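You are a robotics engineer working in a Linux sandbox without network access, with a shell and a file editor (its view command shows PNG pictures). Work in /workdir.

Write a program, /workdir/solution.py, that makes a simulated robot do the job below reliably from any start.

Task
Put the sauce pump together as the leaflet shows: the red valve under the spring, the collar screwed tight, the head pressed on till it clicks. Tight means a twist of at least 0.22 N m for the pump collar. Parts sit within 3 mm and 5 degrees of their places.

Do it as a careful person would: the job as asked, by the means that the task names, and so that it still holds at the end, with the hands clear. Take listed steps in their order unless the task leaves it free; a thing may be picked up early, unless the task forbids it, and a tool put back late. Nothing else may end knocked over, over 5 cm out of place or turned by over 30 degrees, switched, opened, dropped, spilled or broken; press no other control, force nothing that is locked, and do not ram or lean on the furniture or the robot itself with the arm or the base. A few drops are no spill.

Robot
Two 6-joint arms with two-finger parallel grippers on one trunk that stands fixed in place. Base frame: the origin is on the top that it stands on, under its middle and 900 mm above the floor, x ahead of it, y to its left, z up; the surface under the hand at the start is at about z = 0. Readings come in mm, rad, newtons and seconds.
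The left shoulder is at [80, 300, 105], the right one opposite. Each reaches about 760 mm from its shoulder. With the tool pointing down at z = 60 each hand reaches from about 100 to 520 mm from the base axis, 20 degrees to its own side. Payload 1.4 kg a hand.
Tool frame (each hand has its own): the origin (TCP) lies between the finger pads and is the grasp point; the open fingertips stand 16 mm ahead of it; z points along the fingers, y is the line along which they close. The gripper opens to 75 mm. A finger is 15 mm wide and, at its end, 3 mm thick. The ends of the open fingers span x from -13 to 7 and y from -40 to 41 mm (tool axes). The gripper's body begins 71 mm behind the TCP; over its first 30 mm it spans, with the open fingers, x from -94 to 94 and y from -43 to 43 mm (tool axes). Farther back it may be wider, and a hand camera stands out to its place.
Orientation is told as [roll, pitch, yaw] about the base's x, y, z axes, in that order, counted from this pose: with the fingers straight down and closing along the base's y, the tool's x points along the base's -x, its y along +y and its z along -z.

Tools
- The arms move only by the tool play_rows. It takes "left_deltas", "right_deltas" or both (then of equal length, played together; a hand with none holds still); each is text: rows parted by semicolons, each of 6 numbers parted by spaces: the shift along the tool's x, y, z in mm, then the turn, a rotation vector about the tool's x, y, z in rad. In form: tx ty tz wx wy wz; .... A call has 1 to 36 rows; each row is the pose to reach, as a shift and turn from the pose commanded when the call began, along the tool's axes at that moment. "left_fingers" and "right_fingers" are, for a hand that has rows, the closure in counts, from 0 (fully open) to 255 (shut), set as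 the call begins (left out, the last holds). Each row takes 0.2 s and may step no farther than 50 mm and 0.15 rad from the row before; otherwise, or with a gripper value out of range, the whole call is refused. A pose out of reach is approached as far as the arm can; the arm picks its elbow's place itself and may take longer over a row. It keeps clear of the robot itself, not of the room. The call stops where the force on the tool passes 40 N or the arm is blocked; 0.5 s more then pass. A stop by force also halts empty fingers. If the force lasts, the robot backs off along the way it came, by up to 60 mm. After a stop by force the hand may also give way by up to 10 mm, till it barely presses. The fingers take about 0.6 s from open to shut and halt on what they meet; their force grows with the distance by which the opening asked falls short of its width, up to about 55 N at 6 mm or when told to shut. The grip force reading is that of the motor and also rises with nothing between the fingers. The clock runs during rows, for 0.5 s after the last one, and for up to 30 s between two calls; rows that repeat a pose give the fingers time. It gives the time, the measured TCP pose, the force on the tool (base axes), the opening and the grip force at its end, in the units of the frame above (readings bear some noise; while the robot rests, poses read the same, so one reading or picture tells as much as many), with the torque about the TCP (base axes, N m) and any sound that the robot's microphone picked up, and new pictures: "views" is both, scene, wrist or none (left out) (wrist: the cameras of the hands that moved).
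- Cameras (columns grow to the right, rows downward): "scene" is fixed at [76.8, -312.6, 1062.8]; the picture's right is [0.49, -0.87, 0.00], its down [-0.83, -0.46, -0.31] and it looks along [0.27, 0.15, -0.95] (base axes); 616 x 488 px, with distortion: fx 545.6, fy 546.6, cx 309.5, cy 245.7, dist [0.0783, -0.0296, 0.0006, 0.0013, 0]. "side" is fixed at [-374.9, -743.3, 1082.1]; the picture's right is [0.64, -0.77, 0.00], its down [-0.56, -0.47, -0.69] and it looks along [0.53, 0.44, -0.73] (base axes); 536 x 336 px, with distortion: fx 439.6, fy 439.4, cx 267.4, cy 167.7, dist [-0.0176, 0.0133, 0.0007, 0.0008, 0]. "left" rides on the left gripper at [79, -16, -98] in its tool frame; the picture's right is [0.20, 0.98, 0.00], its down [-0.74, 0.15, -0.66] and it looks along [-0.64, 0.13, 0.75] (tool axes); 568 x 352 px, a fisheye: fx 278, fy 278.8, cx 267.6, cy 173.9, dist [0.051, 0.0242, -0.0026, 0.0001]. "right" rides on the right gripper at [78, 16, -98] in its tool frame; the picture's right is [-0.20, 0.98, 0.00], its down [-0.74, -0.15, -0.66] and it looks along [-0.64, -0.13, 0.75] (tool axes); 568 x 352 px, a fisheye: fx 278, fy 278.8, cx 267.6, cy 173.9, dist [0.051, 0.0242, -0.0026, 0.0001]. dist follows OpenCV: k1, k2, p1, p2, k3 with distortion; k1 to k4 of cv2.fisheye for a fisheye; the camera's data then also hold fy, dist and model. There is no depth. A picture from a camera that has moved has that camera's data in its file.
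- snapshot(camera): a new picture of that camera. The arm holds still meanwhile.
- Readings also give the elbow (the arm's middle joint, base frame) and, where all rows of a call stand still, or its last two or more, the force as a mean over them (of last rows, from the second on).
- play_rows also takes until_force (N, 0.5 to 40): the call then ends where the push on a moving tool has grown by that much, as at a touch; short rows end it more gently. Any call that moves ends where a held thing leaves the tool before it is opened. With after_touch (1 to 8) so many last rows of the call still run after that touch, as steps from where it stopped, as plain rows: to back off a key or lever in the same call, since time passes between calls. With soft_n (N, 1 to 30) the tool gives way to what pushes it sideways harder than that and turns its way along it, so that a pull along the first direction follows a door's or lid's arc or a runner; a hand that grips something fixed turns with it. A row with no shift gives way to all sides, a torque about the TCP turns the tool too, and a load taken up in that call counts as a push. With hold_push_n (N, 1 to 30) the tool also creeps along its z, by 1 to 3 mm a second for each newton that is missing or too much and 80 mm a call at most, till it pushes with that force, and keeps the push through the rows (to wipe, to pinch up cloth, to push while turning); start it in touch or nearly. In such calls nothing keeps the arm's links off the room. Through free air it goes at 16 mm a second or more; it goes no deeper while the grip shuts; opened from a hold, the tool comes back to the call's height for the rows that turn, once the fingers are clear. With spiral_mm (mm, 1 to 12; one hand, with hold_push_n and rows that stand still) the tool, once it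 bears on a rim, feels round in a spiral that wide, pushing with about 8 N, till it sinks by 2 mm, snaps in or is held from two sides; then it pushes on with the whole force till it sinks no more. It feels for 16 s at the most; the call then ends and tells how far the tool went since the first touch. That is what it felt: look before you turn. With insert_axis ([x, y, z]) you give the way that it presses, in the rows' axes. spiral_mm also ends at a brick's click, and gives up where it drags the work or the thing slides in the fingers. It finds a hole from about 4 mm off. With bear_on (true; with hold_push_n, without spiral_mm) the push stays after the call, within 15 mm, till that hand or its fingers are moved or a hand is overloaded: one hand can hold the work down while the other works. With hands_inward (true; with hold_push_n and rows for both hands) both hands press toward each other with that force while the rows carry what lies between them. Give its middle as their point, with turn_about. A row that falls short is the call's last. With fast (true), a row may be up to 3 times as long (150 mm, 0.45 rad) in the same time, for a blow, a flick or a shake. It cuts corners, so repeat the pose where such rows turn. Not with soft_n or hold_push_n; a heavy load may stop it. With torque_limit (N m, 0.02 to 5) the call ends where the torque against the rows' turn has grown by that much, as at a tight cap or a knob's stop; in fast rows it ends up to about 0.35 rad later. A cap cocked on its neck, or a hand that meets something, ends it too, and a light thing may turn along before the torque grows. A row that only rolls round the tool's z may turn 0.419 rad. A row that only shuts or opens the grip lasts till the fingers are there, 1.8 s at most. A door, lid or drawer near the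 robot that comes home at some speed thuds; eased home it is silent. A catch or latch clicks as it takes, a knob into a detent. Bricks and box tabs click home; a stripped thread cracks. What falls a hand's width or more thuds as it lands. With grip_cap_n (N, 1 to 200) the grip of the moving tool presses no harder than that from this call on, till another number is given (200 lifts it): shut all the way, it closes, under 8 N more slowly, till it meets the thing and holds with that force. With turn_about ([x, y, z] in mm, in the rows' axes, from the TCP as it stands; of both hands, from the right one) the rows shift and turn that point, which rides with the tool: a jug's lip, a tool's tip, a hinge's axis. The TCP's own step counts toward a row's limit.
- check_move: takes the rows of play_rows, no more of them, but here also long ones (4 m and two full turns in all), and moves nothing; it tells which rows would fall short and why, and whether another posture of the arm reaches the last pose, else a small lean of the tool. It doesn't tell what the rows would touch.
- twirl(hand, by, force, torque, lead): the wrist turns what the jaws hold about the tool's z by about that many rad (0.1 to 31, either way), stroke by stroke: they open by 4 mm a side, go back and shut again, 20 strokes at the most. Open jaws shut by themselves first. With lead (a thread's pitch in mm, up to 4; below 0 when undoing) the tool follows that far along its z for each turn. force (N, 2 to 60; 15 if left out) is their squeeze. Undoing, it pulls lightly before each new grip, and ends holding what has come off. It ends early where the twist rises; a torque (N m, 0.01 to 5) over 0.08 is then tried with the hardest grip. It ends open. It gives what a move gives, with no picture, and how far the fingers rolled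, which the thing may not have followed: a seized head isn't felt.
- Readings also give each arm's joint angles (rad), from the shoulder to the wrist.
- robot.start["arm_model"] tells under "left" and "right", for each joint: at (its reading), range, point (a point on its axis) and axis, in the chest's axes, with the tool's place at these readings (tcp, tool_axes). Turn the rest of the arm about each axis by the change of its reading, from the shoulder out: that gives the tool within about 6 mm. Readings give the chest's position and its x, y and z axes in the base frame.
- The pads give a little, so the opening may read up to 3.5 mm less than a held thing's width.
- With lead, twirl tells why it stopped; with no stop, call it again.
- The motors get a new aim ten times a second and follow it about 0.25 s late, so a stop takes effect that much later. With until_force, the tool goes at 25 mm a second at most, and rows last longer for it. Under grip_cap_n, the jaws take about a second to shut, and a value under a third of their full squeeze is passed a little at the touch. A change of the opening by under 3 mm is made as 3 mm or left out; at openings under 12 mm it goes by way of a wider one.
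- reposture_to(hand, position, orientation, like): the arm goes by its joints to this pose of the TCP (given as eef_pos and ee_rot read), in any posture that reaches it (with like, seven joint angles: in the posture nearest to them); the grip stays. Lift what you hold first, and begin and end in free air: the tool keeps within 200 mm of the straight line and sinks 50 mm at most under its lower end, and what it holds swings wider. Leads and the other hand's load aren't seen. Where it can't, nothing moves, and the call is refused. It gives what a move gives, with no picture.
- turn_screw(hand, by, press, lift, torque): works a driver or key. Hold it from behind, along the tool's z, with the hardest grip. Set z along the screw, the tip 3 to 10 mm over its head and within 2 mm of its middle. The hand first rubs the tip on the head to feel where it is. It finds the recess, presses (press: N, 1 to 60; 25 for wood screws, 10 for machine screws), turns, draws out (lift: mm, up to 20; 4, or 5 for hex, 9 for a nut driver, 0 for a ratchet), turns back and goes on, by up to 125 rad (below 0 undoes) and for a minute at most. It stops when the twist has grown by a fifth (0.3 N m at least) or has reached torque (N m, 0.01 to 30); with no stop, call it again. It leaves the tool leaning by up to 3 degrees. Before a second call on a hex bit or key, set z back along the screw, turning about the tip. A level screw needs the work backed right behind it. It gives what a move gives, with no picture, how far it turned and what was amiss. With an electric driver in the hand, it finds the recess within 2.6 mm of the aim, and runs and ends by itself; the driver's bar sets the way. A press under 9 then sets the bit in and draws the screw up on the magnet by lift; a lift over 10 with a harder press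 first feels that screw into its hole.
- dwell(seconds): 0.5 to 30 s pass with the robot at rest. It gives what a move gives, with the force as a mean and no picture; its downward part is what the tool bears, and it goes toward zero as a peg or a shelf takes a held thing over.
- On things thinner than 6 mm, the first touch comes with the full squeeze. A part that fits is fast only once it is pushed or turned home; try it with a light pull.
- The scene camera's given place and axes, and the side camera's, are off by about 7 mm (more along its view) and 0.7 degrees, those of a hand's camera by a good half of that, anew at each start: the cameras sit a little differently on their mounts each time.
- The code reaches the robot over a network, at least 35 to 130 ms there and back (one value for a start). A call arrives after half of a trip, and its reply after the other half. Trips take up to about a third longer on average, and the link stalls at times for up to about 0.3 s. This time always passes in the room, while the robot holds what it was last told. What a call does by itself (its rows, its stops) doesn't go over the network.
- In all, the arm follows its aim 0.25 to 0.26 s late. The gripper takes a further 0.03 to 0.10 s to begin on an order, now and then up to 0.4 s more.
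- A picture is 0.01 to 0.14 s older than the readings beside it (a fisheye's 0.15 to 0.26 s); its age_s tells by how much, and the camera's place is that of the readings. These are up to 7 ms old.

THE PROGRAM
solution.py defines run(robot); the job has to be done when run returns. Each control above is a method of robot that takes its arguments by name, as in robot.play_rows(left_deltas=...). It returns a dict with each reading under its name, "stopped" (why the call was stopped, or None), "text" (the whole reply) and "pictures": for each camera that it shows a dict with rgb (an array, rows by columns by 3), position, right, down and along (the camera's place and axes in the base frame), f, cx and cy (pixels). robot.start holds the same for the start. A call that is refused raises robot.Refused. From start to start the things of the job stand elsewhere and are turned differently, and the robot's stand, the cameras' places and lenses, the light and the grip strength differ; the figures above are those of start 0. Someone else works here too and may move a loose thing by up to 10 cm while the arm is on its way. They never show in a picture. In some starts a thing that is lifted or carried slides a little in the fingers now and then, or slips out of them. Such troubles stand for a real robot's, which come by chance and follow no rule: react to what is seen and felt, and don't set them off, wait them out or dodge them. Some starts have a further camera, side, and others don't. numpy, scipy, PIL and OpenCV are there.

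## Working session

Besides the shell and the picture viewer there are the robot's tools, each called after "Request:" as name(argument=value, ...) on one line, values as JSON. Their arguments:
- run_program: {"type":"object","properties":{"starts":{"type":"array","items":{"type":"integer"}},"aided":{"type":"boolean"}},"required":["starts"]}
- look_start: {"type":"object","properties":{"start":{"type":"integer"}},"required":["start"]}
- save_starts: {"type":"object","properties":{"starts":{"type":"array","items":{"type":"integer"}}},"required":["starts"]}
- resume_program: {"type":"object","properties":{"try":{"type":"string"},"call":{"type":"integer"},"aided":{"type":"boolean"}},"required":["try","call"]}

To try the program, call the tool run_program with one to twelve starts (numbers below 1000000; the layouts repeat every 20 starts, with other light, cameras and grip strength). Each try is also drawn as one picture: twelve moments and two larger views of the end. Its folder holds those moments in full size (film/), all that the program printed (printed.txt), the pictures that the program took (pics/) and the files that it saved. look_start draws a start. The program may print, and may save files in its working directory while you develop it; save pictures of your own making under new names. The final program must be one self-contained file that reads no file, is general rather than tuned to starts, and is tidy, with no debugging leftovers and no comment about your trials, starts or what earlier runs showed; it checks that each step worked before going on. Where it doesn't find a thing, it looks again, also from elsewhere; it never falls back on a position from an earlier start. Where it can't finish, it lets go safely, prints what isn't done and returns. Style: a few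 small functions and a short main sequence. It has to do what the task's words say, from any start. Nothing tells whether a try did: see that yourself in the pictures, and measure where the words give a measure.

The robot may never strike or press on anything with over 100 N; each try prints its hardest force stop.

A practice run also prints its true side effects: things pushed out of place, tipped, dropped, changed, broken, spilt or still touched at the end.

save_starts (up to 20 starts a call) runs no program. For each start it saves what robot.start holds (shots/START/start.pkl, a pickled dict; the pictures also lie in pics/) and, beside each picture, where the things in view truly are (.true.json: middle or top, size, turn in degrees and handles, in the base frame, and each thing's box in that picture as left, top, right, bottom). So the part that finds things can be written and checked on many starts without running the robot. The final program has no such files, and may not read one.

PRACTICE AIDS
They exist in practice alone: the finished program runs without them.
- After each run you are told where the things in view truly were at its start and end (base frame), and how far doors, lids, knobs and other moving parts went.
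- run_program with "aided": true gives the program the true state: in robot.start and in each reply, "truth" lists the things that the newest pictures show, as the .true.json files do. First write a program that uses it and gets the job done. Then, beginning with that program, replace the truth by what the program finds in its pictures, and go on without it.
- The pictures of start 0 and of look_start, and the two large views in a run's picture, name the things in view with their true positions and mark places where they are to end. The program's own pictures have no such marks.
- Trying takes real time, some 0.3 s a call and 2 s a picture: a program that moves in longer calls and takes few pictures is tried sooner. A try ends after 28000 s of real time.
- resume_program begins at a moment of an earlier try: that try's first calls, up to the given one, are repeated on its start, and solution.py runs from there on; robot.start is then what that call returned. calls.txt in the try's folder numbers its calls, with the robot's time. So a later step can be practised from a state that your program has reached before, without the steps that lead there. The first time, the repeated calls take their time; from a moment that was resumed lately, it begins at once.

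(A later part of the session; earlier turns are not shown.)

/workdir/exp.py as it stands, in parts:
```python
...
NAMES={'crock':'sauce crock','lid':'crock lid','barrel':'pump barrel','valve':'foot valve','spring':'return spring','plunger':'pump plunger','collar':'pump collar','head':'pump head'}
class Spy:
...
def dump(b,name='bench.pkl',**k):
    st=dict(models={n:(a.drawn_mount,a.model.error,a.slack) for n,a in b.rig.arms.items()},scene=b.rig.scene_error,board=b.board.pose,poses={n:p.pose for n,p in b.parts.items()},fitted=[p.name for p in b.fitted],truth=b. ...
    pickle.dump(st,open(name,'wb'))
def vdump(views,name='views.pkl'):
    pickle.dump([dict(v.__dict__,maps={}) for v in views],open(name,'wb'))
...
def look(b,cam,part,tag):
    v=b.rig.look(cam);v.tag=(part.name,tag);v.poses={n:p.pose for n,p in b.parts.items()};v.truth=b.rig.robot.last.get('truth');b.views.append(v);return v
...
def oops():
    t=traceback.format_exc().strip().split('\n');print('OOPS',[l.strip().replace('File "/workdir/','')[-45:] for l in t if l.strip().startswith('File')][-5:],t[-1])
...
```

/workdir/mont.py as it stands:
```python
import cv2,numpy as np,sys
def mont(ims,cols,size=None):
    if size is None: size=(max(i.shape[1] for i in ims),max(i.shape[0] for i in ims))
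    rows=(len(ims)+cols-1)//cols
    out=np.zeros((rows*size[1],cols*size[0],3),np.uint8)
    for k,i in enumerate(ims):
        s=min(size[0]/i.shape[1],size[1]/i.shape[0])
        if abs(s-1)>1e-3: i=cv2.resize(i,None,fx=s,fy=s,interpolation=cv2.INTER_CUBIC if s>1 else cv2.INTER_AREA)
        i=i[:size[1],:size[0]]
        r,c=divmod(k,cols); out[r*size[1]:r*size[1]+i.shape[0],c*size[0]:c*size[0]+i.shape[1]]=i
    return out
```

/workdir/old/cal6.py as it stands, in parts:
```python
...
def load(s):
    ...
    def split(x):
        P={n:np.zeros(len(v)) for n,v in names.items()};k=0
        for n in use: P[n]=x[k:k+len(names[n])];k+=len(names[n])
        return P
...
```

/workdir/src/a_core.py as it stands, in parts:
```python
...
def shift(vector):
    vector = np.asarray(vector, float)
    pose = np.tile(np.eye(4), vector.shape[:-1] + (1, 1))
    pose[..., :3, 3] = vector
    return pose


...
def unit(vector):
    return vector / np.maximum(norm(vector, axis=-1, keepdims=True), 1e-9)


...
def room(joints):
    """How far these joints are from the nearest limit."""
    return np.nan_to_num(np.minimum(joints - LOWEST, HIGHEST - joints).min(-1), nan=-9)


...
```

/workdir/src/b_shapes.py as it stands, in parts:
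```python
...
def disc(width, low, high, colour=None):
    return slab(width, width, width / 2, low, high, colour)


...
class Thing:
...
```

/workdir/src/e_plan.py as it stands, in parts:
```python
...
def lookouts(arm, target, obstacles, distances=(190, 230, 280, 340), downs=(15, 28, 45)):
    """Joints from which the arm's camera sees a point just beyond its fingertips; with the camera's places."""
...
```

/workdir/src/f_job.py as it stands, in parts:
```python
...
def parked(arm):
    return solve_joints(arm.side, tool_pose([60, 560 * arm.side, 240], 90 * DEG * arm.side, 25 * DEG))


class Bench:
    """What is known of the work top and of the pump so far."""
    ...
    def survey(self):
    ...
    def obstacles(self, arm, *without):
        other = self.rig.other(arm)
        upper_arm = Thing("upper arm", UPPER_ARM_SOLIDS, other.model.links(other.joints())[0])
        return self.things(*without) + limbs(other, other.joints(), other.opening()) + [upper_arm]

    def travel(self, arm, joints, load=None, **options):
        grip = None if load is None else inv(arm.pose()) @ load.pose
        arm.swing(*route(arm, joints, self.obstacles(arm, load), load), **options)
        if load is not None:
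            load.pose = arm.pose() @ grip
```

```bash
cd /workdir; cat src/d_calib.py src/e_plan.py src/f_job.py
```

```text
# ---------------------------------------------------------------- calibration

# Looks over the top for the left arm, mirrored for the right: x, y, z, then heading, lean and roll in degrees.
LOOKS = [(250, 280, 230, 0, 35, 0), (370, 330, 200, -35, 30, 0), (380, 120, 250, -10, 40, 25),
         (260, 60, 170, -60, 15, 0), (330, -60, 190, -30, 35, -25), (270, 170, 220, 10, 50, 0),
         (340, 180, 160, -55, 25, 30), (300, 40, 240, -10, 35, -30)]
# Straight edges of a finger in the tool's frame, y counted from its inner face: start, end, outward direction.
FINGER_EDGES = np.array([[(5.94, 2.6, 14.53), (6.57, 6.93, -12.85), Y], [(6.57, 6.93, -12.85), (7.23, 16.75, -38), Y],
                         [(5.94, 0, 14.53), (5.94, 2.6, 14.53), Z], [(-6.11, 0, 14.53), (-18.63, 0, 0.53), -Y],
                         [(-18.63, 0, 0.53), (-57.09, 2.13, -45), -Y]])
ARM_SPREAD = np.array([0.01, 0.012, 0.012, 0.04, 0.04, 0.04, 2.5, 2.5, 3.5, 0.004, 0.004, 0.004, 0.003, 2, 2, 1.2])
SCENE_SPREAD = np.array([7, 7, 15, 0.01, 0.01, 0.01])
STRAY_SPREAD = np.array([0.05, 0.1, 0.1, 0.1, 0.1, 0.1]) * DEG
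BOARD_SPREAD = np.array([30, 30, 0.01, 1e-5, 1e-5, 0.05])


def finger_edge_errors(arm, views):
    """Finds the open fingers in an arm's pictures; returns their pixel errors as a function of the mount's error."""
    grey = np.quantile([view.picture["rgb"].mean(2) for view in views], 0.7, axis=0)
    image = cv2.GaussianBlur(np.minimum(grey / 255, 0.7) ** 2.2, (0, 0), 0.7).astype(np.float32)
    edges = [(start + share * (end - start) + views[0].hands[arm.name][1] / 2 * Y, outwards, unit(end - start))
             for start, end, outwards in FINGER_EDGES for share in np.linspace(0.15, 0.85, 2 + int(norm(end - start) / 4))]
    points, outwards, along = np.moveaxis(np.concatenate([edges, np.array(edges) * [1, -1, 1]]), 1, 0)
    mount_error = np.zeros(6)
    for spread in (12, 8, 5, 3, 2, 1.5):
        pixels, normals = pixels_across(views[0], points, outwards, along, arm.drawn_mount @ from_row(mount_error))
        offsets = np.arange(-2.5 * spread - 1, 2.5 * spread + 1.1, 0.5)
        profiles = sample(image, pixels[:, None] + offsets[:, None] * normals[:, None])
        found, strength = strongest_step(np.gradient(profiles, axis=1), offsets, spread)
        weights = np.minimum(strength / 0.01, 1) * 3 / spread

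        def errors(error, pixels=pixels, normals=normals, found=found, weights=weights):
            moved = views[0].project(points, arm.drawn_mount @ from_row(error)) - pixels
            return weights * ((moved * normals).sum(1) - found)

        mount_error = ARM_SPREAD[6:12] * robust_step(lambda x: errors(x * ARM_SPREAD[6:12]), mount_error / ARM_SPREAD[6:12])
    return errors


def match_features(views):
    """Indices of two views and the two rays, for each feature that both of them show."""
    sift, features, matches = cv2.SIFT_create(contrastThreshold=0.015), [], []
    for view in views:
        brightest = np.max([other.picture["rgb"].mean(2) for other in views if other.camera == view.camera], axis=0)
        beside_fingers = cv2.erode((brightest > 110).astype(np.uint8), np.ones((11, 11)))
        grey = cv2.cvtColor(view.picture["rgb"], cv2.COLOR_RGB2GRAY)
        spots, codes = sift.detectAndCompute(grey, None if view.camera == "scene" else beside_fingers)
        features.append((view.rays(cv2.KeyPoint_convert(spots) - 0.25), np.sqrt(codes / codes.sum(1, keepdims=True))))
    for i, j in itertools.combinations(range(len(views)), 2):
        distance = 1 - features[i][1] @ features[j][1].T
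        partner, nearest = distance.argmin(1), np.partition(distance, 1, axis=1)
        clear = (nearest[:, 0] < 0.6 * nearest[:, 1]) & (distance.argmin(0)[partner] == np.arange(len(partner)))
        matches += [(i, j, features[i][0][k], features[j][0][partner[k]]) for k in np.nonzero(clear)[0]]
    return [np.array(column) for column in zip(*matches)]


def ray_errors(cameras, matches):
    """For each matched feature: by how many pixels its two rays miss each other."""
    first, second, u, v = matches
    u, v = np.einsum("nab,nb->na", cameras[first, :3, :3], u), np.einsum("nab,nb->na", cameras[second, :3, :3], v)
    base = place(cameras[second]) - place(cameras[first])
    a, b = np.cross(base, u), np.cross(base, v)
    return 278 * (a * v).sum(1) / np.sqrt((a * a).sum(1) + (b * b).sum(1))


def calibrate(rig, views, board):
    """Finds the errors of arms and cameras that make all pictures agree; corrects the views and the board."""
    spreads = [ARM_SPREAD, ARM_SPREAD, SCENE_SPREAD, BOARD_SPREAD, np.tile(STRAY_SPREAD, len(views))]
    fingers = [finger_edge_errors(arm, [view for view in views if view.camera == name]) for name, arm in rig.arms.items()]
    matches, first_board = match_features(views), board.pose
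    joints = {name: np.array([view.joints[name] for view in views]) for name in rig.arms}
    drawn = np.array([camera_pose(view.picture) for view in views])

    def state(scaled):
        *arms, scene, moved, stray = np.split(scaled * np.concatenate(spreads), np.cumsum([len(s) for s in spreads[:-1]]))
        models = {name: ArmModel(arm.side, arm.drawn_mount, error) for (name, arm), error in zip(rig.arms.items(), arms)}
        poses = {name: model.tool(joints[name] + stray.reshape(-1, 6)) @ model.mount for name, model in models.items()}
        poses["scene"] = drawn @ from_row(scene)
        cameras = np.array([poses[view.camera][k] for k, view in enumerate(views)])
        return models, scene, cameras, first_board @ from_row(moved)

    def residuals(scaled):
        models, _, cameras, board_pose = state(scaled)
        mounts = [errors(model.error[6:12]) for errors, model in zip(fingers, models.values())]
        rims = [edge_errors(view, edge, board_pose, camera) for view, edge, camera in zip(views, edges, cameras)]
        return np.concatenate([ray_errors(cameras, matches) / tolerance, *mounts, *rims])

    scaled = np.zeros(sum(map(len, spreads)))
    for tolerance, edge_spread in ((30, 0), (12, 0), (5, 0), (2.5, 0), (2, 8), (2, 4), (1.5, 2), (1.5, 1)):
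        edges = [edge_matches(view, board, [], edge_spread) for view in views if edge_spread]
        scaled = robust_step(residuals, scaled)
        models, rig.scene_error, cameras, board.pose = state(scaled)
        for view, camera in zip(views, cameras):
            view.pose = camera
            view.hands = {name: (model.tool(view.joints[name]), view.hands[name][1]) for name, model in models.items()}
    for name, arm in rig.arms.items():
        arm.model = models[name]
# ---------------------------------------------------------------- planning

PINCH = np.array([-1.0, 0, 8])  # the point of the pads that is laid on a part's axis
BACK_OFF, LIFT, SPARE = 55.0, 35.0, 18.0  # the way in along the fingers, the way up, and the opening beyond a part's width
HEADINGS = 24


@dataclass
class Grasps:
    """Ways to hold a part, as arrays over heading and kind: the tool in the part's frame, the width held, and merit."""
    tools: np.ndarray
    widths: np.ndarray
    merits: np.ndarray


def grasps_of(part):
    heading, rank, lean = grid(np.arange(HEADINGS) * 2 * np.pi / HEADINGS, range(len(part.grips)), np.arange(-75, 76, 10) * DEG)
    height, width = np.array(part.grips, float)[rank].T
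    tools = tool_pose(height[:, None] * Z, heading, lean) @ shift(-PINCH)
    fits = clearance(hand(tools, width[:, None] + 3), [part.at(np.eye(4))]) > 0.7
    merits = np.where(fits, -rank - abs(abs(lean) - 25 * DEG) / (20 * DEG) - (lean < 0), -np.inf)
    return Grasps(*(values.reshape(HEADINGS, -1, *values.shape[1:]) for values in (tools, width, merits)))


def ease(arm, stations, wanted, obstacles):
    """How comfortably the arm takes all stations, each a pair of tool poses and openings; -inf where it cannot."""
    joints = [arm.model.solve(tools[wanted]) for tools, _ in stations]
    slack = np.min([room(q) for q in joints], axis=0)
    gaps = np.where(slack > 0.04, 10.0, 0)
    for q, (_, openings) in zip(joints, stations):
        open_ = gaps > 3
        if open_.any():
            movers = limbs(arm, q[open_], np.minimum(openings[wanted][open_, None], 75))
            gaps[open_] = np.minimum(gaps[open_], clearance(movers, obstacles, 10.0))
    scores = np.full(wanted.shape, -np.inf)
    scores[wanted] = np.where(gaps > 3, np.minimum(slack, 0.3) / 0.1 + gaps / 2, -np.inf)
    return scores


def ease_at_rest(arm, pose, grasps, wanted, obstacles):
    """For taking a part up from this pose, or setting it down there."""
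    tools, opening = pose @ grasps.tools, grasps.widths + SPARE
    stations = [(tools, opening), (tools @ shift(-0.4 * BACK_OFF * Z), opening), (tools @ shift(-BACK_OFF * Z), opening + 75),
                (shift(LIFT * Z) @ tools, grasps.widths)]
    return ease(arm, stations, wanted, obstacles)


def lowest_hold(part, tools):
    """How far down on the pump the part can be carried, with the tool held like this in the part's frame."""
    fingertips = apply(tools, FINGER[:6])[..., 2].min(-1)
    return np.maximum(part.seat, (part.mouth if part.peg else part.seat) + 2.5 - fingertips)


def ease_at_pump(arm, part, crock, grasps, wanted, obstacles):
    height = lowest_hold(part, grasps.tools)
    low, high = crock @ shift(height[..., None] * Z) @ grasps.tools, crock @ shift((part.mouth + 12) * Z) @ grasps.tools
    opening = grasps.widths + SPARE
    stations = [(low, opening), (high, grasps.widths), (low @ shift(-BACK_OFF * Z), opening)]
    return ease(arm, stations, wanted & (height <= part.free), obstacles)


def same_poses(part, pose):
    return [pose] + part.reversible * [pose @ shift(part.solids[0].centre * 2) @ turn(X, np.pi)]


@dataclass
class Carry:
    """One taking up and setting down: the part as it lies and as it is to lie, and the tool in its frame."""
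    score: float
    arm: Arm
    start: np.ndarray
    end: np.ndarray
    tool: np.ndarray
    width: float


def best_carry(part, grasps, starts, end, ease_at_end):
    """Starts are triples of arm, pose and ease; ease_at_end gives it for an arm and the grasps that are wanted."""
    period, carries = HEADINGS // part.turns, []
    for arm, start, taking in starts:
        wanted = np.tile(np.isfinite(taking).reshape(-1, period, taking.shape[1]).any(0), (part.turns, 1))
        putting = ease_at_end(arm, wanted)
        scores = np.array([taking + grasps.merits + np.roll(putting, -k * period, 0) for k in range(part.turns)])
        k, *best = np.unravel_index(scores.argmax(), scores.shape)
        carries.append(Carry(scores.max(), arm, start, end @ turn(Z, k * 2 * np.pi / part.turns),
                             grasps.tools[tuple(best)], grasps.widths[tuple(best)]))
    return max(carries, key=lambda carry: carry.score)


def route(arm, goal, obstacles, load=None):
    """Joints to pass on a free way to the goal, raising the arm at the shoulder as far as needed."""
    def gaps(path):
        movers = limbs(arm, path, arm.opening())
        if load is not None:
            movers.append(load.at(arm.model.tool(path) @ inv(arm.pose()) @ load.pose))
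        return clearance(movers, obstacles, 20.0)

    start, raised = arm.joints(), -np.eye(6)[1]
    at_ends = gaps(np.array([start, goal]))
    for first, second in sorted(itertools.product((0, 0.1, 0.22, 0.4, 0.65), repeat=2), key=sum):
        way = [start, start + first * raised, goal + second * raised, goal]
        path = np.vstack([arm.between(a, b, 12) for a, b in zip(way, way[1:])])
        from_ends = norm(place(arm.model.tool(path))[:, None] - place(arm.model.tool(np.array([start, goal]))), axis=-1)
        if (gaps(path) >= np.minimum((at_ends - 3 + 0.12 * from_ends).min(1), 16)).all():
            return way[1:]
    raise Trouble(f"the {arm.name} arm has no free way")


def lookouts(arm, target, obstacles, distances=(190, 230, 280, 340), downs=(15, 28, 45)):
    """Joints from which the arm's camera sees a point just beyond its fingertips; with the camera's places."""
    heading, down, distance = grid(np.arange(HEADINGS) * 2 * np.pi / HEADINGS, np.array(downs) * DEG, distances)
    eye = place(arm.model.mount)
    tools = tool_pose(target, heading, 62 * DEG - down) @ shift(-eye - distance[:, None] * unit(50 * Z - eye))
    joints = arm.model.solve(tools)
    joints = joints[room(joints) > 0.06]
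    if len(joints):
        joints = joints[clearance(limbs(arm, joints, 75), obstacles, 26.0) > 25]
    return joints, place(arm.model.tool(joints) @ arm.model.mount)
# ---------------------------------------------------------------- the job

def parked(arm):
    return solve_joints(arm.side, tool_pose([60, 560 * arm.side, 240], 90 * DEG * arm.side, 25 * DEG))


class Bench:
    """What is known of the work top and of the pump so far."""

    def __init__(self, robot):
        self.rig, self.parts, self.fitted = Rig(robot), pump_parts(), []
        self.crock, self.views, self.fixtures = self.parts["crock"], [], []

    def survey(self):
        for arm in self.rig.arms.values():
            heading = -arm.side * arm.joints()[0]
            raised = tool_pose(place(shift([60, 300 * arm.side, 240]) @ turn(Z, heading) @ shift(280 * X)), heading, 25 * DEG)
            arm.swing(solve_joints(arm.side, raised), parked(arm), opening=75)
        self.views = [self.rig.look("scene")]
        for arm in self.rig.arms.values():
            looks = np.array(LOOKS) * [1, arm.side, 1, arm.side * DEG, DEG, arm.side * DEG]
            stops = solve_joints(arm.side, tool_pose(looks[:, :3], *looks[:, 3:].T))
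            for joints in stops:
                arm.swing(joints)
                self.views.append(self.rig.look(arm.name))
            arm.swing(stops[0], parked(arm))
        self.board = find_board(self.views[0])
        calibrate(self.rig, self.views, self.board)
        self.fixtures = fixtures(self.board)

    def things(self, *without):
        known = [part for part in self.parts.values() if part.pose is not None and part not in without]
        return self.fixtures + [replace(part, berth=0.5) if part in self.fitted else part for part in known]

    def obstacles(self, arm, *without):
        other = self.rig.other(arm)
        upper_arm = Thing("upper arm", UPPER_ARM_SOLIDS, other.model.links(other.joints())[0])
        return self.things(*without) + limbs(other, other.joints(), other.opening()) + [upper_arm]

    def travel(self, arm, joints, load=None, **options):
        grip = None if load is None else inv(arm.pose()) @ load.pose
        arm.swing(*route(arm, joints, self.obstacles(arm, load), load), **options)
        if load is not None:
            load.pose = arm.pose() @ grip
```

```bash
cd /workdir; cat exp.py dev.py solution.py; cat t_v.py
```

```text
# truth-driven experiment harness
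import dev
from dev import *
NAMES={'crock':'sauce crock','lid':'crock lid','barrel':'pump barrel','valve':'foot valve','spring':'return spring','plunger':'pump plunger','collar':'pump collar','head':'pump head'}
class Spy:
    def __init__(s,robot): s.r=robot;s.start=robot.start;s.Refused=robot.Refused;s.truth={};s.n=0;s.note(robot.start)
    def note(s,r):
        rings=[t for t in r.get('truth') or [] if t['name']=='portion ring']
        if len(rings)==2: s.truth['rings']=rings
        for t in r.get('truth') or []: s.truth[t['name']]=t
        s.last=r
    def __getattr__(s,n):
        if n.startswith('__'): raise AttributeError(n)
        def f(**k):
            r=getattr(s.r,n)(**k);s.n+=1;s.note(r);'heard' in r['text'] and print('   HEARD',s.n,r['text'][r['text'].index('heard'):][:40]);return r
        return f
def true_pose(part,t):
    h=max(S.corners[:,2].max() for S in part.solids);y=t['yaw']*DEG
    M=shift(t['centre'])@turn(Z,y-90*DEG*(part.name in('crock','head')))@shift(-h/2*Z)
    return M@shift(-24*X) if part.name=='head' else M
def set_truth(b,spy,names=None):
    for n,p in b.parts.items():
        if names and n not in names: continue
        t=spy.truth['rings'][n.startswith('second')] if 'ring' in n.split() else spy.truth[NAMES[n]]
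        p.pose=true_pose(p,t)
def dump(b,name='bench.pkl',**k):
    st=dict(models={n:(a.drawn_mount,a.model.error,a.slack) for n,a in b.rig.arms.items()},scene=b.rig.scene_error,board=b.board.pose,poses={n:p.pose for n,p in b.parts.items()},fitted=[p.name for p in b.fitted],truth=b.rig.robot.truth,**k)
    pickle.dump(st,open(name,'wb'))
def vdump(views,name='views.pkl'):
    pickle.dump([dict(v.__dict__,maps={}) for v in views],open(name,'wb'))
def vload(name):
    out=[]
    for d in pickle.load(open(name,'rb')):
        v=View(d['camera'],d['picture'],d['pose'],d['joints'],d['hands']);v.__dict__.update(d);out.append(v)
    return out
def restore(b,name):
    st=pickle.load(open(name,'rb'))
    for n,a in b.rig.arms.items(): a.drawn_mount,e,a.slack=st['models'][n];a.model=ArmModel(a.side,a.drawn_mount,e)
    b.rig.scene_error=st['scene'];b.board=Thing('board',BOARD,st['board']);b.fixtures=fixtures(b.board)
    for n,p in st['poses'].items(): b.parts[n].pose=p
    b.fitted=[b.parts[n] for n in st['fitted']];return st
def settle(arm,goal,point=np.zeros(3),tol=.7,n=5):
    for _ in range(n):
        e=place(goal@shift(point))-place(arm.pose()@shift(point))
        if norm(e)<tol: break
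        arm.slide(shift(e)@arm.pose())
    return norm(e)
def show(arm,tag,r=None):
    r=r or arm.rig.reply
    print(' ',tag,'#%d'%arm.rig.robot.n,place(arm.pose()),'F',arm.reading('ft_force'),'T',arm.reading('torque'),'op',arm.opening(),'|',brief(r))
def take(b,part):
    g=grasps_of(part);t=time.process_time()
    starts=[(a,p,ease_at_rest(a,p,g,np.isfinite(g.merits),b.things(part))) for a in b.rig.arms.values() for p in same_poses(part,part.pose)]
    c=best_carry(part,g,starts,b.crock.pose,lambda a,w:ease_at_pump(a,part,b.crock.pose,g,w,b.things(part)))
    print(part.name,c.arm.name,'score %.1f lean %.0f h %.0f'%(c.score,np.arccos(-c.tool[2,2])/DEG,place(c.tool@shift(PINCH))[2]),'cpu %.1f'%(time.process_time()-t))
    if not np.isfinite(c.score): raise Trouble('no plan')
    arm=c.arm;o=b.rig.other(arm);b.travel(o,parked(o));tool=c.start@c.tool
    b.travel(arm,arm.model.solve(tool@shift(-BACK_OFF*Z)),opening=75);look(b,arm.name,part,'hover')
    arm.slide(tool@shift(-12*Z),opening=min(75,c.width+SPARE));arm.slide(tool,6);e=settle(arm,tool)
    arm.grip(0);show(arm,'grip %.1f'%e)
    grip=inv(arm.pose())@c.start;grip=shift(-Y*place(grip@shift(place(c.tool@shift(PINCH))))[1])@grip
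    look(b,arm.name,part,'gripped');arm.slide(shift(LIFT*Z)@arm.pose());part.pose=arm.pose()@grip
    return c,grip
def look(b,cam,part,tag):
    v=b.rig.look(cam);v.tag=(part.name,tag);v.poses={n:p.pose for n,p in b.parts.items()};v.truth=b.rig.robot.last.get('truth');b.views.append(v);return v
def watch(b,arm,part,target):
    o=b.rig.other(arm);J,E=lookouts(o,target,b.obstacles(o));own=unit((place(arm.pose()@arm.model.mount)-target)[:2])
    sc=3*abs(unit((E-target)[:,:2])@[own[1],-own[0]])-norm(E-target,axis=1)/100-abs(unit(E-target)[:,2]-.4)
    b.travel(o,J[sc.argmax()]);return o
def tr(b,n):
    t=b.rig.robot.truth[NAMES.get(n,'portion ring')];return n,t['centre'],t['yaw'],t['tilt'],t['foot_top_z']
def brief(r):
    t=' '.join(l for l in r['text'].split('\n') if not l.startswith(('left','right','chest','time','truth')))
    for a,c in(('the right tool went since the first touch:','went'),('the left tool went since the first touch:','went'),('the commanded pose is now the measured one','C=M'),("the commanded pose now lies on the row's line, as far along as the tool got",'C=L'),('the force on the tool changed by as much as was asked','FORCE'),('it sank and bears again, or is held from two sides','SANK'),('(right hand)',''),('(left hand)',''),('stopped in row','row')): t=t.replace(a,c)
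    return t[:260]
def down(arm): return [float(x) for x in unit(place(inv(arm.read_pose())@links(arm.side,arm.model.solve(shift(-10*Z)@arm.pose())+arm.slack)[-1]))]
def resume(robot,path,cls=None):
    spy=Spy(robot);spy.start=dict(robot.start,pictures=pickle.load(open('/workdir/shots/0/start.pkl','rb'))['pictures'])
    b=(cls or Bench)(spy);st=restore(b,'/workdir/runs/'+path);spy.n=st['n'];spy.truth=dict(st['truth'],**spy.truth);return spy,b,st
def shorten(v,most): return v*min(1,most/max(norm(v),1e-9))
def hover(arm,goal,tip,tol=.6,n=8):
    for k in range(n):
        arm.slide(goal if k==0 else shift(e)@arm.pose())
        e=place(goal@shift(tip))-place(arm.pose()@shift(tip))
        if norm(e[:2])<tol and abs(e[2])<1.2: break
    return k+1
def feel(arm,tip,hole,inside,press=1.6,side=4.0,pitch=.9,wide=3.2,log=None):
    at=lambda:place(arm.pose()@shift(tip))
    wound=np.zeros(3);k=0;low=at()[2];GAIN[0]=0
    try:
      for n in range(90):
        a=np.sqrt(4*np.pi*k*.8/pitch);r=a*pitch/2/np.pi
        if r>wide: return False,n
        aim=hole+r*np.array([np.cos(a),np.sin(a)])
        want=np.r_[shorten(aim-at()[:2]+wound[:2],side),-press]
        wound=wound+arm.nudge(want-wound)
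        if log is not None: log.append((k,*at(),*wound,*arm.reading('ft_force')))
        if at()[2]<inside: return True,n
        if at()[2]>low-.5: k+=1
        elif k==0: wound[:2]*=.5
        low=min(low,at()[2])
      return False,n
    finally: GAIN[0]=6
def sink(arm,tip,low,step=8,lag=3.5,log=None):
    at=lambda:place(arm.pose()@shift(tip));xy=at()[:2];wound=0;GAIN[0]=0
    for n in range(40):
        if at()[2]<low+.7 or wound<-lag: break
        wound+=arm.nudge(np.r_[.5*shorten(xy-at()[:2],1.5),max(low-at()[2],-step,-lag-1-wound)])[2]
        if log is not None: log.append((-1,*at(),0,0,wound,*arm.reading('ft_force')))
    GAIN[0]=6;return at()[2],wound
def tt(b,n):
    t=b.rig.robot.truth[NAMES.get(n,'portion ring')];return '%s %s y%.0f t%.0f %s'%(n,np.array(t['centre']),t['yaw'],t['tilt'],np.array(t['foot_top_z']))
BASE={'lid':'crock','barrel':'lid','valve':'barrel','spring':'barrel','plunger':'barrel','collar':'plunger','first ring':'plunger','second ring':'plunger','head':'plunger'}
def bring(b,n):
    spy=b.rig.robot;part=b.parts[n];c,grip=take(b,part);arm=c.arm
    at=lambda z:c.end@shift(z*Z)@inv(grip)
    b.travel(arm,arm.model.solve(at(max(part.mouth,197*(n=='collar' or 'ring' in n.split()))+14)),part)
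    o=watch(b,arm,part,place(c.end@shift(part.mouth*Z)));hover(arm,at(max(part.mouth,197*(n=='collar' or 'ring' in n.split()))+8),place(grip),1.5)
    part.pose=arm.pose()@grip;look(b,arm.name,part,'above');look(b,o.name,part,'above')
    if 'ring' in n.split(): t=min(spy.truth['rings'],key=lambda t:-t['centre'][2]-1000*(t['centre'][2]>200))
    else: t=spy.truth[NAMES[n]]
    h=max(S.corners[:,2].max() for S in part.solids);cen=place(part.pose@shift(h/2*Z+24*X*(n=='head')))
    e=np.subtract(t['centre'],cen);hole=np.array(spy.truth[NAMES[BASE[n]]]['centre'][:2])-e[:2]
    print('  above',t['centre'],t['tilt'],'truth-model',e,tt(b,BASE[n]))
    end=shift([*(hole-place(c.end)[:2]),12-e[2]-place(c.end)[2]])@c.end
    if n in('lid',): end=end@turn(Z,wrap((spy.truth['sauce crock']['yaw']-t['yaw'])*DEG,np.pi/2))
    dump(b,f'b_{n}.pkl',n=spy.n,grip=grip,end=end,arm=arm.name,width=c.width);print('  dumped',spy.n)
    return arm,grip,end,c.width
def put(b,n,arm,grip,end,width,depth=4):
    spy=b.rig.robot;part=b.parts[n];o=b.rig.other(arm);tip=place(grip);z0=place(end)[2];log=[]
    k=hover(arm,end@shift((part.mouth+3)*Z)@inv(grip),tip);part.pose=arm.pose()@grip;look(b,arm.name,part,'near');look(b,o.name,part,'near')
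    ok,m=feel(arm,tip,place(end)[:2],z0+part.mouth-depth,log=log);print('  feel',k,ok,m,place(arm.pose()@grip)-place(end))
    low=lowest_hold(part,inv(grip))
    if ok: z,w=sink(arm,tip,z0+low-2*(low==part.seat),log=log);print('  sink low %.1f z %.1f w %.1f'%(low,z-z0,w))
    pickle.dump(np.array(log)-[0,*place(end),0,0,0,0,0,0],open(f'log_{n}.pkl','wb'))
    part.pose=arm.pose()@grip;look(b,arm.name,part,'in');look(b,o.name,part,'in');dump(b,f'b_{n}_in.pkl',n=spy.n,grip=grip,end=end,arm=arm.name,width=width)
    if not ok: raise Trouble('not in')
def leave(b,n,arm,end,width):
    spy=b.rig.robot;part=b.parts[n];o=b.rig.other(arm)
    r=arm.grip(min(75,width+SPARE));print('  open',brief(r));arm.slide(arm.pose()@shift(-BACK_OFF*Z))
    part.pose=end@shift(part.seat*Z);b.fitted.append(part)
    look(b,arm.name,part,'after');look(b,o.name,part,'after');print('  ',[(t['centre'],t['tilt']) for t in spy.truth['rings']] if 'ring' in n.split() else tt(b,n),tt(b,'crock'))
    b.travel(o,parked(o));b.travel(arm,parked(arm),opening=75);look(b,'scene',part,'parked')
    dump(b,f'b_{n}_done.pkl',n=spy.n);print('  done',spy.n)
def resume(robot,path,cls=None):
    spy=Spy(robot);spy.start=dict(robot.start,pictures=pickle.load(open('/workdir/shots/0/start.pkl','rb'))['pictures'])
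    b=(cls or Bench)(spy);st=restore(b,'/workdir/runs/'+path);spy.n=st['n'];spy.truth=dict(st['truth'],**spy.truth);return spy,b,st
import traceback
def oops():
    t=traceback.format_exc().strip().split('\n');print('OOPS',[l.strip().replace('File "/workdir/','')[-45:] for l in t if l.strip().startswith('File')][-5:],t[-1])
def stroke_plan(b,centre,arms=None):
    part=b.parts['collar'];best=None;H=np.arange(72)*5*DEG
    for arm in arms or b.rig.arms.values():
        for lean in np.array([-25,-15,15,22,30,40])*DEG:
            tools=tool_pose(centre,H,lean)@shift(-PINCH);q=arm.model.solve(tools);ok=room(q)>.08
            if not ok.any(): continue
            ok[ok]=clearance(limbs(arm,q[ok],58),b.things(part),8.)>4
            run=0
            for k in range(144):
                run=run+1 if ok[k%72] else 0
                if best is None or run>best[0]: best=(run,arm,lean,H[k%72])
            
    return best
GIVE=.22
def tap(arm,tip,aim,mouth,depth,push,log=None):
    at=lambda:place(arm.pose()@shift(tip))
    GAIN[0]=0;lag=0
    try:
        for n in range(25):
            side=.7*shorten(aim-at()[:2],2)*(lag<1.2 or n<3)
            short=-arm.nudge(np.r_[side,-1.5])[2];lag=max(0,lag+short) if short>.5 else 0
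            F=arm.reading('ft_force')[2]
            if log is not None: log.append((n,*at(),0,0,lag,*arm.reading('ft_force')))
            if at()[2]+GIVE*max(F,0)<mouth-depth: return True
            if (lag>push/3 or F>push+3) and n>2: return False
    finally: GAIN[0]=6
PUSH={'lid':7,'barrel':14,'valve':16,'spring':22,'plunger':30,'collar':7,'first ring':7,'second ring':7,'head':28}
def put(b,n,arm,grip,end,width,depth=3.5):
    spy=b.rig.robot;part=b.parts[n];o=b.rig.other(arm);tip=place(grip);z0=place(end)[2];log=[]
    for k in range(14):
        off=np.sqrt(k)*.7*np.array([np.cos(2.4*k),np.sin(2.4*k),0]);aim=place(end)+off
        hover(arm,shift(off)@end@shift((part.mouth+5)*Z)@inv(grip),tip,1.,4)
        if k==0: part.pose=arm.pose()@grip;look(b,arm.name,part,'near');look(b,o.name,part,'near')
        ok=tap(arm,tip,aim[:2],z0+part.mouth,depth,PUSH[n],log);print('  tap',k,ok,place(arm.pose()@grip)-place(end),arm.reading('ft_force')[2],brief(b.rig.reply))
        if ok: break
        arm.slide(shift(7*Z)@arm.pose())
    low=lowest_hold(part,inv(grip))
    if ok: z,w=sink(arm,tip,z0+low-9*(low==part.seat),lag=PUSH[n]/3,log=log);print('  sink low %.1f z %.1f w %.1f'%(low,z-z0,w),arm.reading('ft_force'),brief(b.rig.reply))
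    pickle.dump(np.array(log)-[0,*place(end),0,0,0,0,0,0],open(f'log_{n}.pkl','wb'))
    part.pose=arm.pose()@grip;look(b,arm.name,part,'in');look(b,o.name,part,'in');dump(b,f'b_{n}_in.pkl',n=spy.n,grip=grip,end=end,arm=arm.name,width=width)
    if not ok: raise Trouble('not in')
# development helpers: loads src modules into one namespace
os_=__import__("os");os_.environ.update(OMP_NUM_THREADS="1",OPENBLAS_NUM_THREADS="1")
import glob,pickle,os,sys,time
import numpy as np
np.set_printoptions(precision=2,suppress=True,linewidth=170)
for _f in sorted(glob.glob('/workdir/src/*.py')):
    exec(compile(open(_f).read(),_f,'exec'),globals())
from mont import mont
import __main__
class Fake:
    class Refused(Exception): pass
    def __init__(s,start): s.start=start
    def snapshot(s,camera): return s.next
def replay(L,pick=lambda r:True):
    f=Fake(L[0]);rig=Rig(f);V=[]
    for r in L[1:]:
        if 'left_eef_pos' in r:
            rig.reply=r
            for a in rig.arms.values(): a.update()
        for k in r.get('pictures',{}):
            if k!='side' and pick(r): f.next=r;v=rig.look(k);v.tag=r.get('tag');v.truth=r.get('truth');V.append(v)
    return rig,V
def rectify(v,centre,half=(30,30),k=7,up=Z):
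    centre=np.array(centre,float);d=centre-place(v.pose);r=unit(np.cross(d,up))
    a,b=np.meshgrid(np.arange(-half[0]*k,half[0]*k)/k,-np.arange(-half[1]*k,half[1]*k)/k)
    px=v.project(centre+a[...,None]*r+b[...,None]*up).astype(np.float32)
    im=cv2.remap(v.picture['rgb'][:,:,::-1],px,None,cv2.INTER_CUBIC)
    for i in range(-half[0]//5*5,half[0]+1,5):
        for j in range(-half[1]//5*5,half[1]+1,5):
            cv2.circle(im,((i+half[0])*k,(half[1]-j)*k),2 if i==0 or j==0 else 1,(0,255,0),-1)
    cv2.putText(im,'el%.0f d%.0f z%.0f'%(np.degrees(np.arcsin(-unit(d)[2])),norm(d),centre[2]),(2,12),0,.45,(255,255,255));return im
import sys;sys.path.insert(0,'/workdir')
from exp import *
def run(robot):
    spy,b,st=resume(robot,'023_start19/b_head.pkl')
    try:
        arm=b.rig.arms[st['arm']];o=b.rig.other(arm);grip,end=st['grip'],st['end'];tip=place(grip);part=b.parts['head']
        at=lambda:place(arm.pose()@grip)-place(end)
        hover(arm,end@shift(202*Z)@inv(grip),tip,.7,6);GAIN[0]=0
        for n in range(24):
            arm.nudge(np.r_[-.9*shorten(at()[:2],2),-1.5]);F=arm.reading('ft_force')
            if n>2:
                b.rig.look(o.name);print(n,at(),F,'tool tilt %.1f'%(tilt(arm.pose()@grip)/DEG),tt(b,'head'))
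            if F[2]>30: break
        GAIN[0]=6;arm.slide(shift(6*Z)@arm.pose());print(at(),arm.reading('ft_force'))
        leave(b,'head',arm,end,34)
    except Exception: oops()
    finally: vdump(b.views)
from exp import *
V=vload('runs/'+sys.argv[1]+'/views.pkl');ims=[]
for v in V:
    t=getattr(v,'tag',None)
    if t and t[0] in sys.argv[2].split(',') and t[1] in sys.argv[3].split(','):
        im=v.picture['rgb'][:,:,::-1]
        if v.camera!='scene': im=im[::-1,::-1]
        if len(sys.argv)>4:
            p=v.poses[t[0]];c=v.project(place(p@shift(float(sys.argv[5]) *Z if len(sys.argv)>5 else 0*Z)))
            if v.camera!='scene': c=np.array(im.shape[1::-1])-1-c
            h=int(sys.argv[4]);im=cv2.resize(cv2.getRectSubPix(np.ascontiguousarray(im),(2*h,2*h),tuple(map(float,c))),(420,420),interpolation=cv2.INTER_CUBIC)
        im=im.copy();cv2.putText(im,str(t)+v.camera,(5,15),0,.5,(0,255,255));ims.append(im)
cv2.imwrite('v/a.png',mont(ims,3 if len(sys.argv)<5 else 4));print(len(ims))
```

View /workdir/start0/pics/000_scene.png

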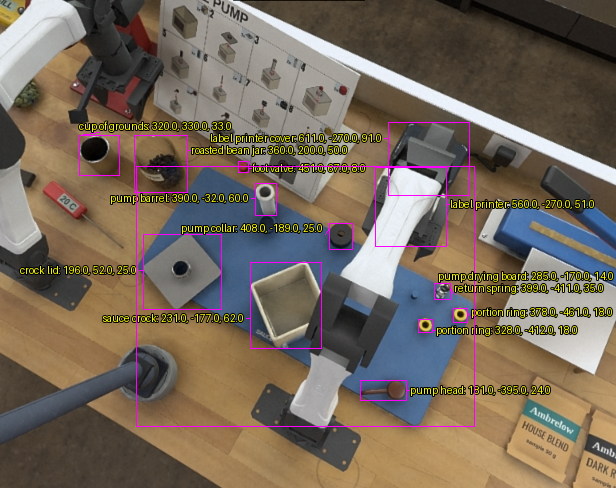

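```bash
cd /workdir; cat tbl.txt | head -60; ls runs; cat mont.py; ls shots/3 shots/3/pics
```

```text
--- 0 ['scene', 'right', 'left', 'side'] [  76.8 -312.6 1062.8] (488, 616, 3) 545.6 [399.4, 296.2, 130.5] [399.8, -296.8, 130.6] [0.0, 0.0, 105.0]
    sauce crock [231.0, -177.0, 62.0] [112.0, 112.0, 100.0] 142.0 0 [12.0, 112.0] 
    crock lid [196.0, 52.0, 25.0] [114.0, 114.0, 26.0] -110.0 0 [12.0, 38.0] 
    pump barrel [390.0, -32.0, 60.0] [35.0, 35.0, 96.0] -131.0 0 [12.0, 108.0] 
    foot valve [451.0, 67.0, 8.0] [21.0, 21.0, 16.0] -56.0 180 [0.0, 16.0] 
    return spring [399.0, -411.0, 35.0] [20.0, 20.0, 46.0] 125.0 0 [12.0, 58.0] 
    pump plunger [360.0, -295.0, 60.0] [21.0, 21.0, 95.0] -90.0 0 [12.0, 107.0] HID
    portion ring [378.0, -461.0, 18.0] [24.0, 24.0, 12.0] -32.0 0 [12.0, 24.0] 
    portion ring [328.0, -412.0, 18.0] [24.0, 24.0, 12.0] -130.0 0 [12.0, 24.0] 
    pump collar [408.0, -189.0, 25.0] [46.0, 46.0, 26.0] 128.0 0 [12.0, 38.0] 
    pump head [181.0, -395.0, 24.0] [34.0, 82.0, 24.0] -146.0 0 [12.0, 37.0] 
    cup of grounds [320.0, 330.0, 33.0] [60.0, 57.0, 65.0] -90.0 0 [0.0, 65.0] 
    roasted bean jar [360.0, 200.0, 50.0] [80.0, 80.0, 100.0] -90.0 0 [0.0, 100.0] 
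    print key [543.0, -310.0, 79.0] None None None None HID
    label printer [560.0, -270.0, 51.0] [130.0, 200.0, 101.0] -90.0 0 [0.0, 101.0] 
    pump drying board [285.0, -170.0, 14.0] [620.0, 260.0, 28.0] -90.0 0 [0.0, 28.0] 
    label printer cover [611.0, -270.0, 91.0] None None None None 
--- 1 ['scene', 'right', 'left', 'side'] [ -99.7 -277.7 1400.9] (488, 616, 3) 645.1 [397.1, 296.6, 131.5] [399.5, -297.1, 130.8] [0.1, -0.0, 104.9]
    sauce crock [310.0, -70.0, 62.0] [112.0, 112.0, 100.0] -90.0 0 [12.0, 112.0] 
    crock lid [277.0, 113.0, 25.0] [114.0, 114.0, 26.0] -86.0 0 [12.0, 38.0] 
    pump barrel [453.0, 190.0, 60.0] [35.0, 35.0, 96.0] 104.0 0 [12.0, 108.0] 
    foot valve [323.0, 203.0, 20.0] [21.0, 21.0, 16.0] 2.0 0 [12.0, 28.0] 
    return spring [409.0, -47.0, 35.0] [20.0, 20.0, 46.0] 174.0 0 [12.0, 58.0] 
    pump plunger [410.0, -195.0, 60.0] [21.0, 21.0, 95.0] -90.0 0 [12.0, 107.0] 
    portion ring [213.0, -163.0, 18.0] [24.0, 24.0, 12.0] 48.0 0 [12.0, 24.0] 
    portion ring [327.0, -393.0, 12.0] [24.0, 24.0, 12.0] -178.0 90 [-5.0, 29.0] 
    pump collar [295.0, -227.0, 25.0] [46.0, 46.0, 26.0] 14.0 0 [12.0, 38.0] 
    pump head [445.0, -368.0, 24.0] [34.0, 82.0, 24.0] 44.0 0 [12.0, 37.0] 
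    roasted bean jar [410.0, 300.0, 50.0] [80.0, 80.0, 100.0] -90.0 0 [0.0, 100.0] 
    cup of grounds [370.0, 430.0, 33.0] [60.0, 57.0, 65.0] -90.0 0 [0.0, 65.0] 
    print key [593.0, -210.0, 79.0] None None None None 
    probe thermometer [249.0, 393.0, 9.0] [215.0, 32.0, 18.0] -100.0 0 [0.0, 18.0] 
    sauce pump leaflet [603.0, 157.0, 133.0] [420.0, 193.0, 265.0] -87.0 0 [0.0, 265.0] 
    pump drying board [335.0, -70.0, 14.0] [620.0, 260.0, 28.0] -90.0 0 [0.0, 28.0] 
--- 2 ['scene', 'right', 'left', 'side'] [  56.8  -50.8 1087.2] (488, 616, 3) 628.8 [399.5, 297.0, 130.3] [399.5, -296.7, 130.9] [-0.1, 0.0, 104.8]
    sauce crock [236.0, 4.0, 62.0] [112.0, 112.0, 100.0] -17.0 0 [12.0, 112.0] 
    crock lid [217.0, 285.0, 25.0] [114.0, 114.0, 26.0] -119.0 0 [12.0, 38.0] 
    pump barrel [343.0, 290.0, 60.0] [35.0, 35.0, 96.0] 28.0 0 [12.0, 108.0] 
    foot valve [413.0, 249.0, 20.0] [21.0, 21.0, 16.0] 77.0 0 [12.0, 28.0] 
    return spring [433.0, -102.0, 35.0] [20.0, 20.0, 46.0] -26.0 0 [12.0, 58.0] 
    pump plunger [387.0, -110.0, 60.0] [21.0, 21.0, 95.0] -90.0 0 [12.0, 107.0] 
    portion ring [344.0, -66.0, 18.0] [24.0, 24.0, 12.0] 148.0 0 [12.0, 24.0] 
    portion ring [456.0, 117.0, 12.0] [24.0, 24.0, 12.0] -89.0 90 [-5.0, 29.0] 
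    pump collar [223.0, -131.0, 25.0] [46.0, 46.0, 26.0] 99.0 0 [12.0, 38.0] 
    pump head [415.0, -4.0, 24.0] [34.0, 82.0, 24.0] -142.0 0 [12.0, 37.0] 
    roasted bean jar [410.0, 400.0, 50.0] [80.0, 80.0, 100.0] -90.0 0 [0.0, 100.0] 
    sauce pump leaflet [605.0, 282.0, 133.0] [420.0, 193.0, 265.0] -87.0 0 [0.0, 265.0] 
    sample pouch [320.0, -480.0, 6.0] None None None None 
    cup of grounds [370.0, 530.0, 33.0] [60.0, 57.0, 65.0] -90.0 0 [0.0, 65.0] 
    sealer jaw [640.0, -401.0, 160.0] None None None None 
    print key [593.0, -110.0, 79.0] None None None None 
--- 3 ['scene', 'right', 'left', 'side'] [ 121.3   88.  1083.9] (488, 616, 3) 499.5 [399.3, 296.5, 122.5] [399.5, -297.1, 130.7] [0.1, 0.1, 105.0]
    sauce crock [343.0, -122.0, 62.0] [112.0, 112.0, 100.0] -19.0 0 [12.0, 112.0] 
    crock lid [272.0, 42.0, 25.0] [114.0, 114.0, 26.0] -8.0 0 [12.0, 38.0] 
    pump barrel [311.0, 169.0, 60.0] [35.0, 35.0, 96.0] 29.0 0 [12.0, 108.0] 
    foot valve [432.0, 126.0, 20.0] [21.0, 21.0, 16.0] -26.0 0 [12.0, 28.0] 
    return spring [490.0, -329.0, 9.0] [20.0, 20.0, 46.0] -91.0 90 [-4.0, 22.0] 
    pump plunger [410.0, -245.0, 60.0] [21.0, 21.0, 95.0] -90.0 0 [12.0, 107.0] 
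    portion ring [214.0, -335.0, 18.0] [24.0, 24.0, 12.0] -76.0 0 [12.0, 24.0] 
    portion ring [436.0, -412.0, 18.0] [24.0, 24.0, 12.0] 86.0 0 [12.0, 24.0] 
002_start7
003_start7
004_start12
004_start2
005_start1
005_start3
005_start9
006_start16
006_start19
006_start2
006_start9
007_start18
008_start18
009_start18
009_start6
010_start6
011_start6
012_start6
013_start6
014_start6
015_start19
015_start6
016_start19
016_start6
017_start19
018_start19
019_start19
020_start19
021_start19
022_start19
023_start19
024_start19
import cv2,numpy as np,sys
def mont(ims,cols,size=None):
    if size is None: size=(max(i.shape[1] for i in ims),max(i.shape[0] for i in ims))
    rows=(len(ims)+cols-1)//cols
    out=np.zeros((rows*size[1],cols*size[0],3),np.uint8)
    for k,i in enumerate(ims):
        s=min(size[0]/i.shape[1],size[1]/i.shape[0])
        if abs(s-1)>1e-3: i=cv2.resize(i,None,fx=s,fy=s,interpolation=cv2.INTER_CUBIC if s>1 else cv2.INTER_AREA)
        i=i[:size[1],:size[0]]
        r,c=divmod(k,cols); out[r*size[1]:r*size[1]+i.shape[0],c*size[0]:c*size[0]+i.shape[1]]=i
    return out
shots/3:
pics
start.pkl

shots/3/pics:
000_left.json
000_left.png
000_left.true.json
000_right.json
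000_right.png
000_right.true.json
000_scene.json
000_scene.png
000_scene.true.json
000_side.json
000_side.png
000_side.true.json
```

```bash
cd /workdir
python - <<'E'
import json
t=json.load(open('shots/4/pics/000_scene.true.json'))
for x in (t if isinstance(t,list) else t.get('things',t)):
    if x['name'] in('pump barrel','pump head'): print(x)
E
cat > solution.py <<'E'
import sys;sys.path.insert(0,'/workdir')
from exp import *
def run(robot):
    spy=Spy(robot);b=Bench(spy)
    try:
        b.survey();t0=dict(spy.truth)
        for v in b.views: v.tag=('survey','')
        dump(b,'b.pkl',n=spy.n)
        things=[]
        for n,p in b.parts.items():
            t=spy.truth['rings'][n.startswith('second')] if 'ring' in n.split() else spy.truth[NAMES[n]]
            p.centre=np.array(t['centre']);w=np.hypot(*t['size'][:2]) if t['tilt']%180<20 else norm(t['size'])
            things.append(Thing(n,[disc(w,0,t['foot_top_z'][1]+2)],shift([*t['centre'][:2],0])))
        b.fixtures=b.fixtures+things
        for arm in b.rig.arms.values():
            for n,p in b.parts.items():
                J,E=lookouts(arm,p.centre,b.obstacles(arm),(180,230,280),(35,55,70))
                if not len(J): continue
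                sc=-norm(E-p.centre,axis=1)/50-3*abs(unit(E-p.centre)[:,2]-.82)+np.minimum(room(J),.4)*3
                try: b.travel(arm,J[sc.argmax()]);look(b,arm.name,p,'close')
                except Trouble as e: print(n,e)
            b.travel(arm,parked(arm))
        look(b,'scene',b.crock,'end')
        for k,t in spy.truth.items():
            if k in t0 and k!='rings' and k!='portion ring' and 'centre' in t and norm(np.subtract(t['centre'],t0[k]['centre']))>3: print('MOVED',k,t0[k]['centre'],t['centre'])
    except Exception: oops()
    finally: vdump(b.views)
E
```

```text
{'name': 'pump barrel', 'centre': [499.0, 118.0, 33.0], 'size': [35.0, 35.0, 96.0], 'yaw': -104.0, 'tilt': 63, 'foot_top_z': [-11.0, 76.0], 'box': [163, 319, 210, 343]}
{'name': 'pump head', 'centre': [283.0, -368.0, 24.0], 'size': [34.0, 82.0, 24.0], 'yaw': -173.0, 'tilt': 0, 'foot_top_z': [12.0, 37.0], 'box': [322, 143, 337, 175]}
```

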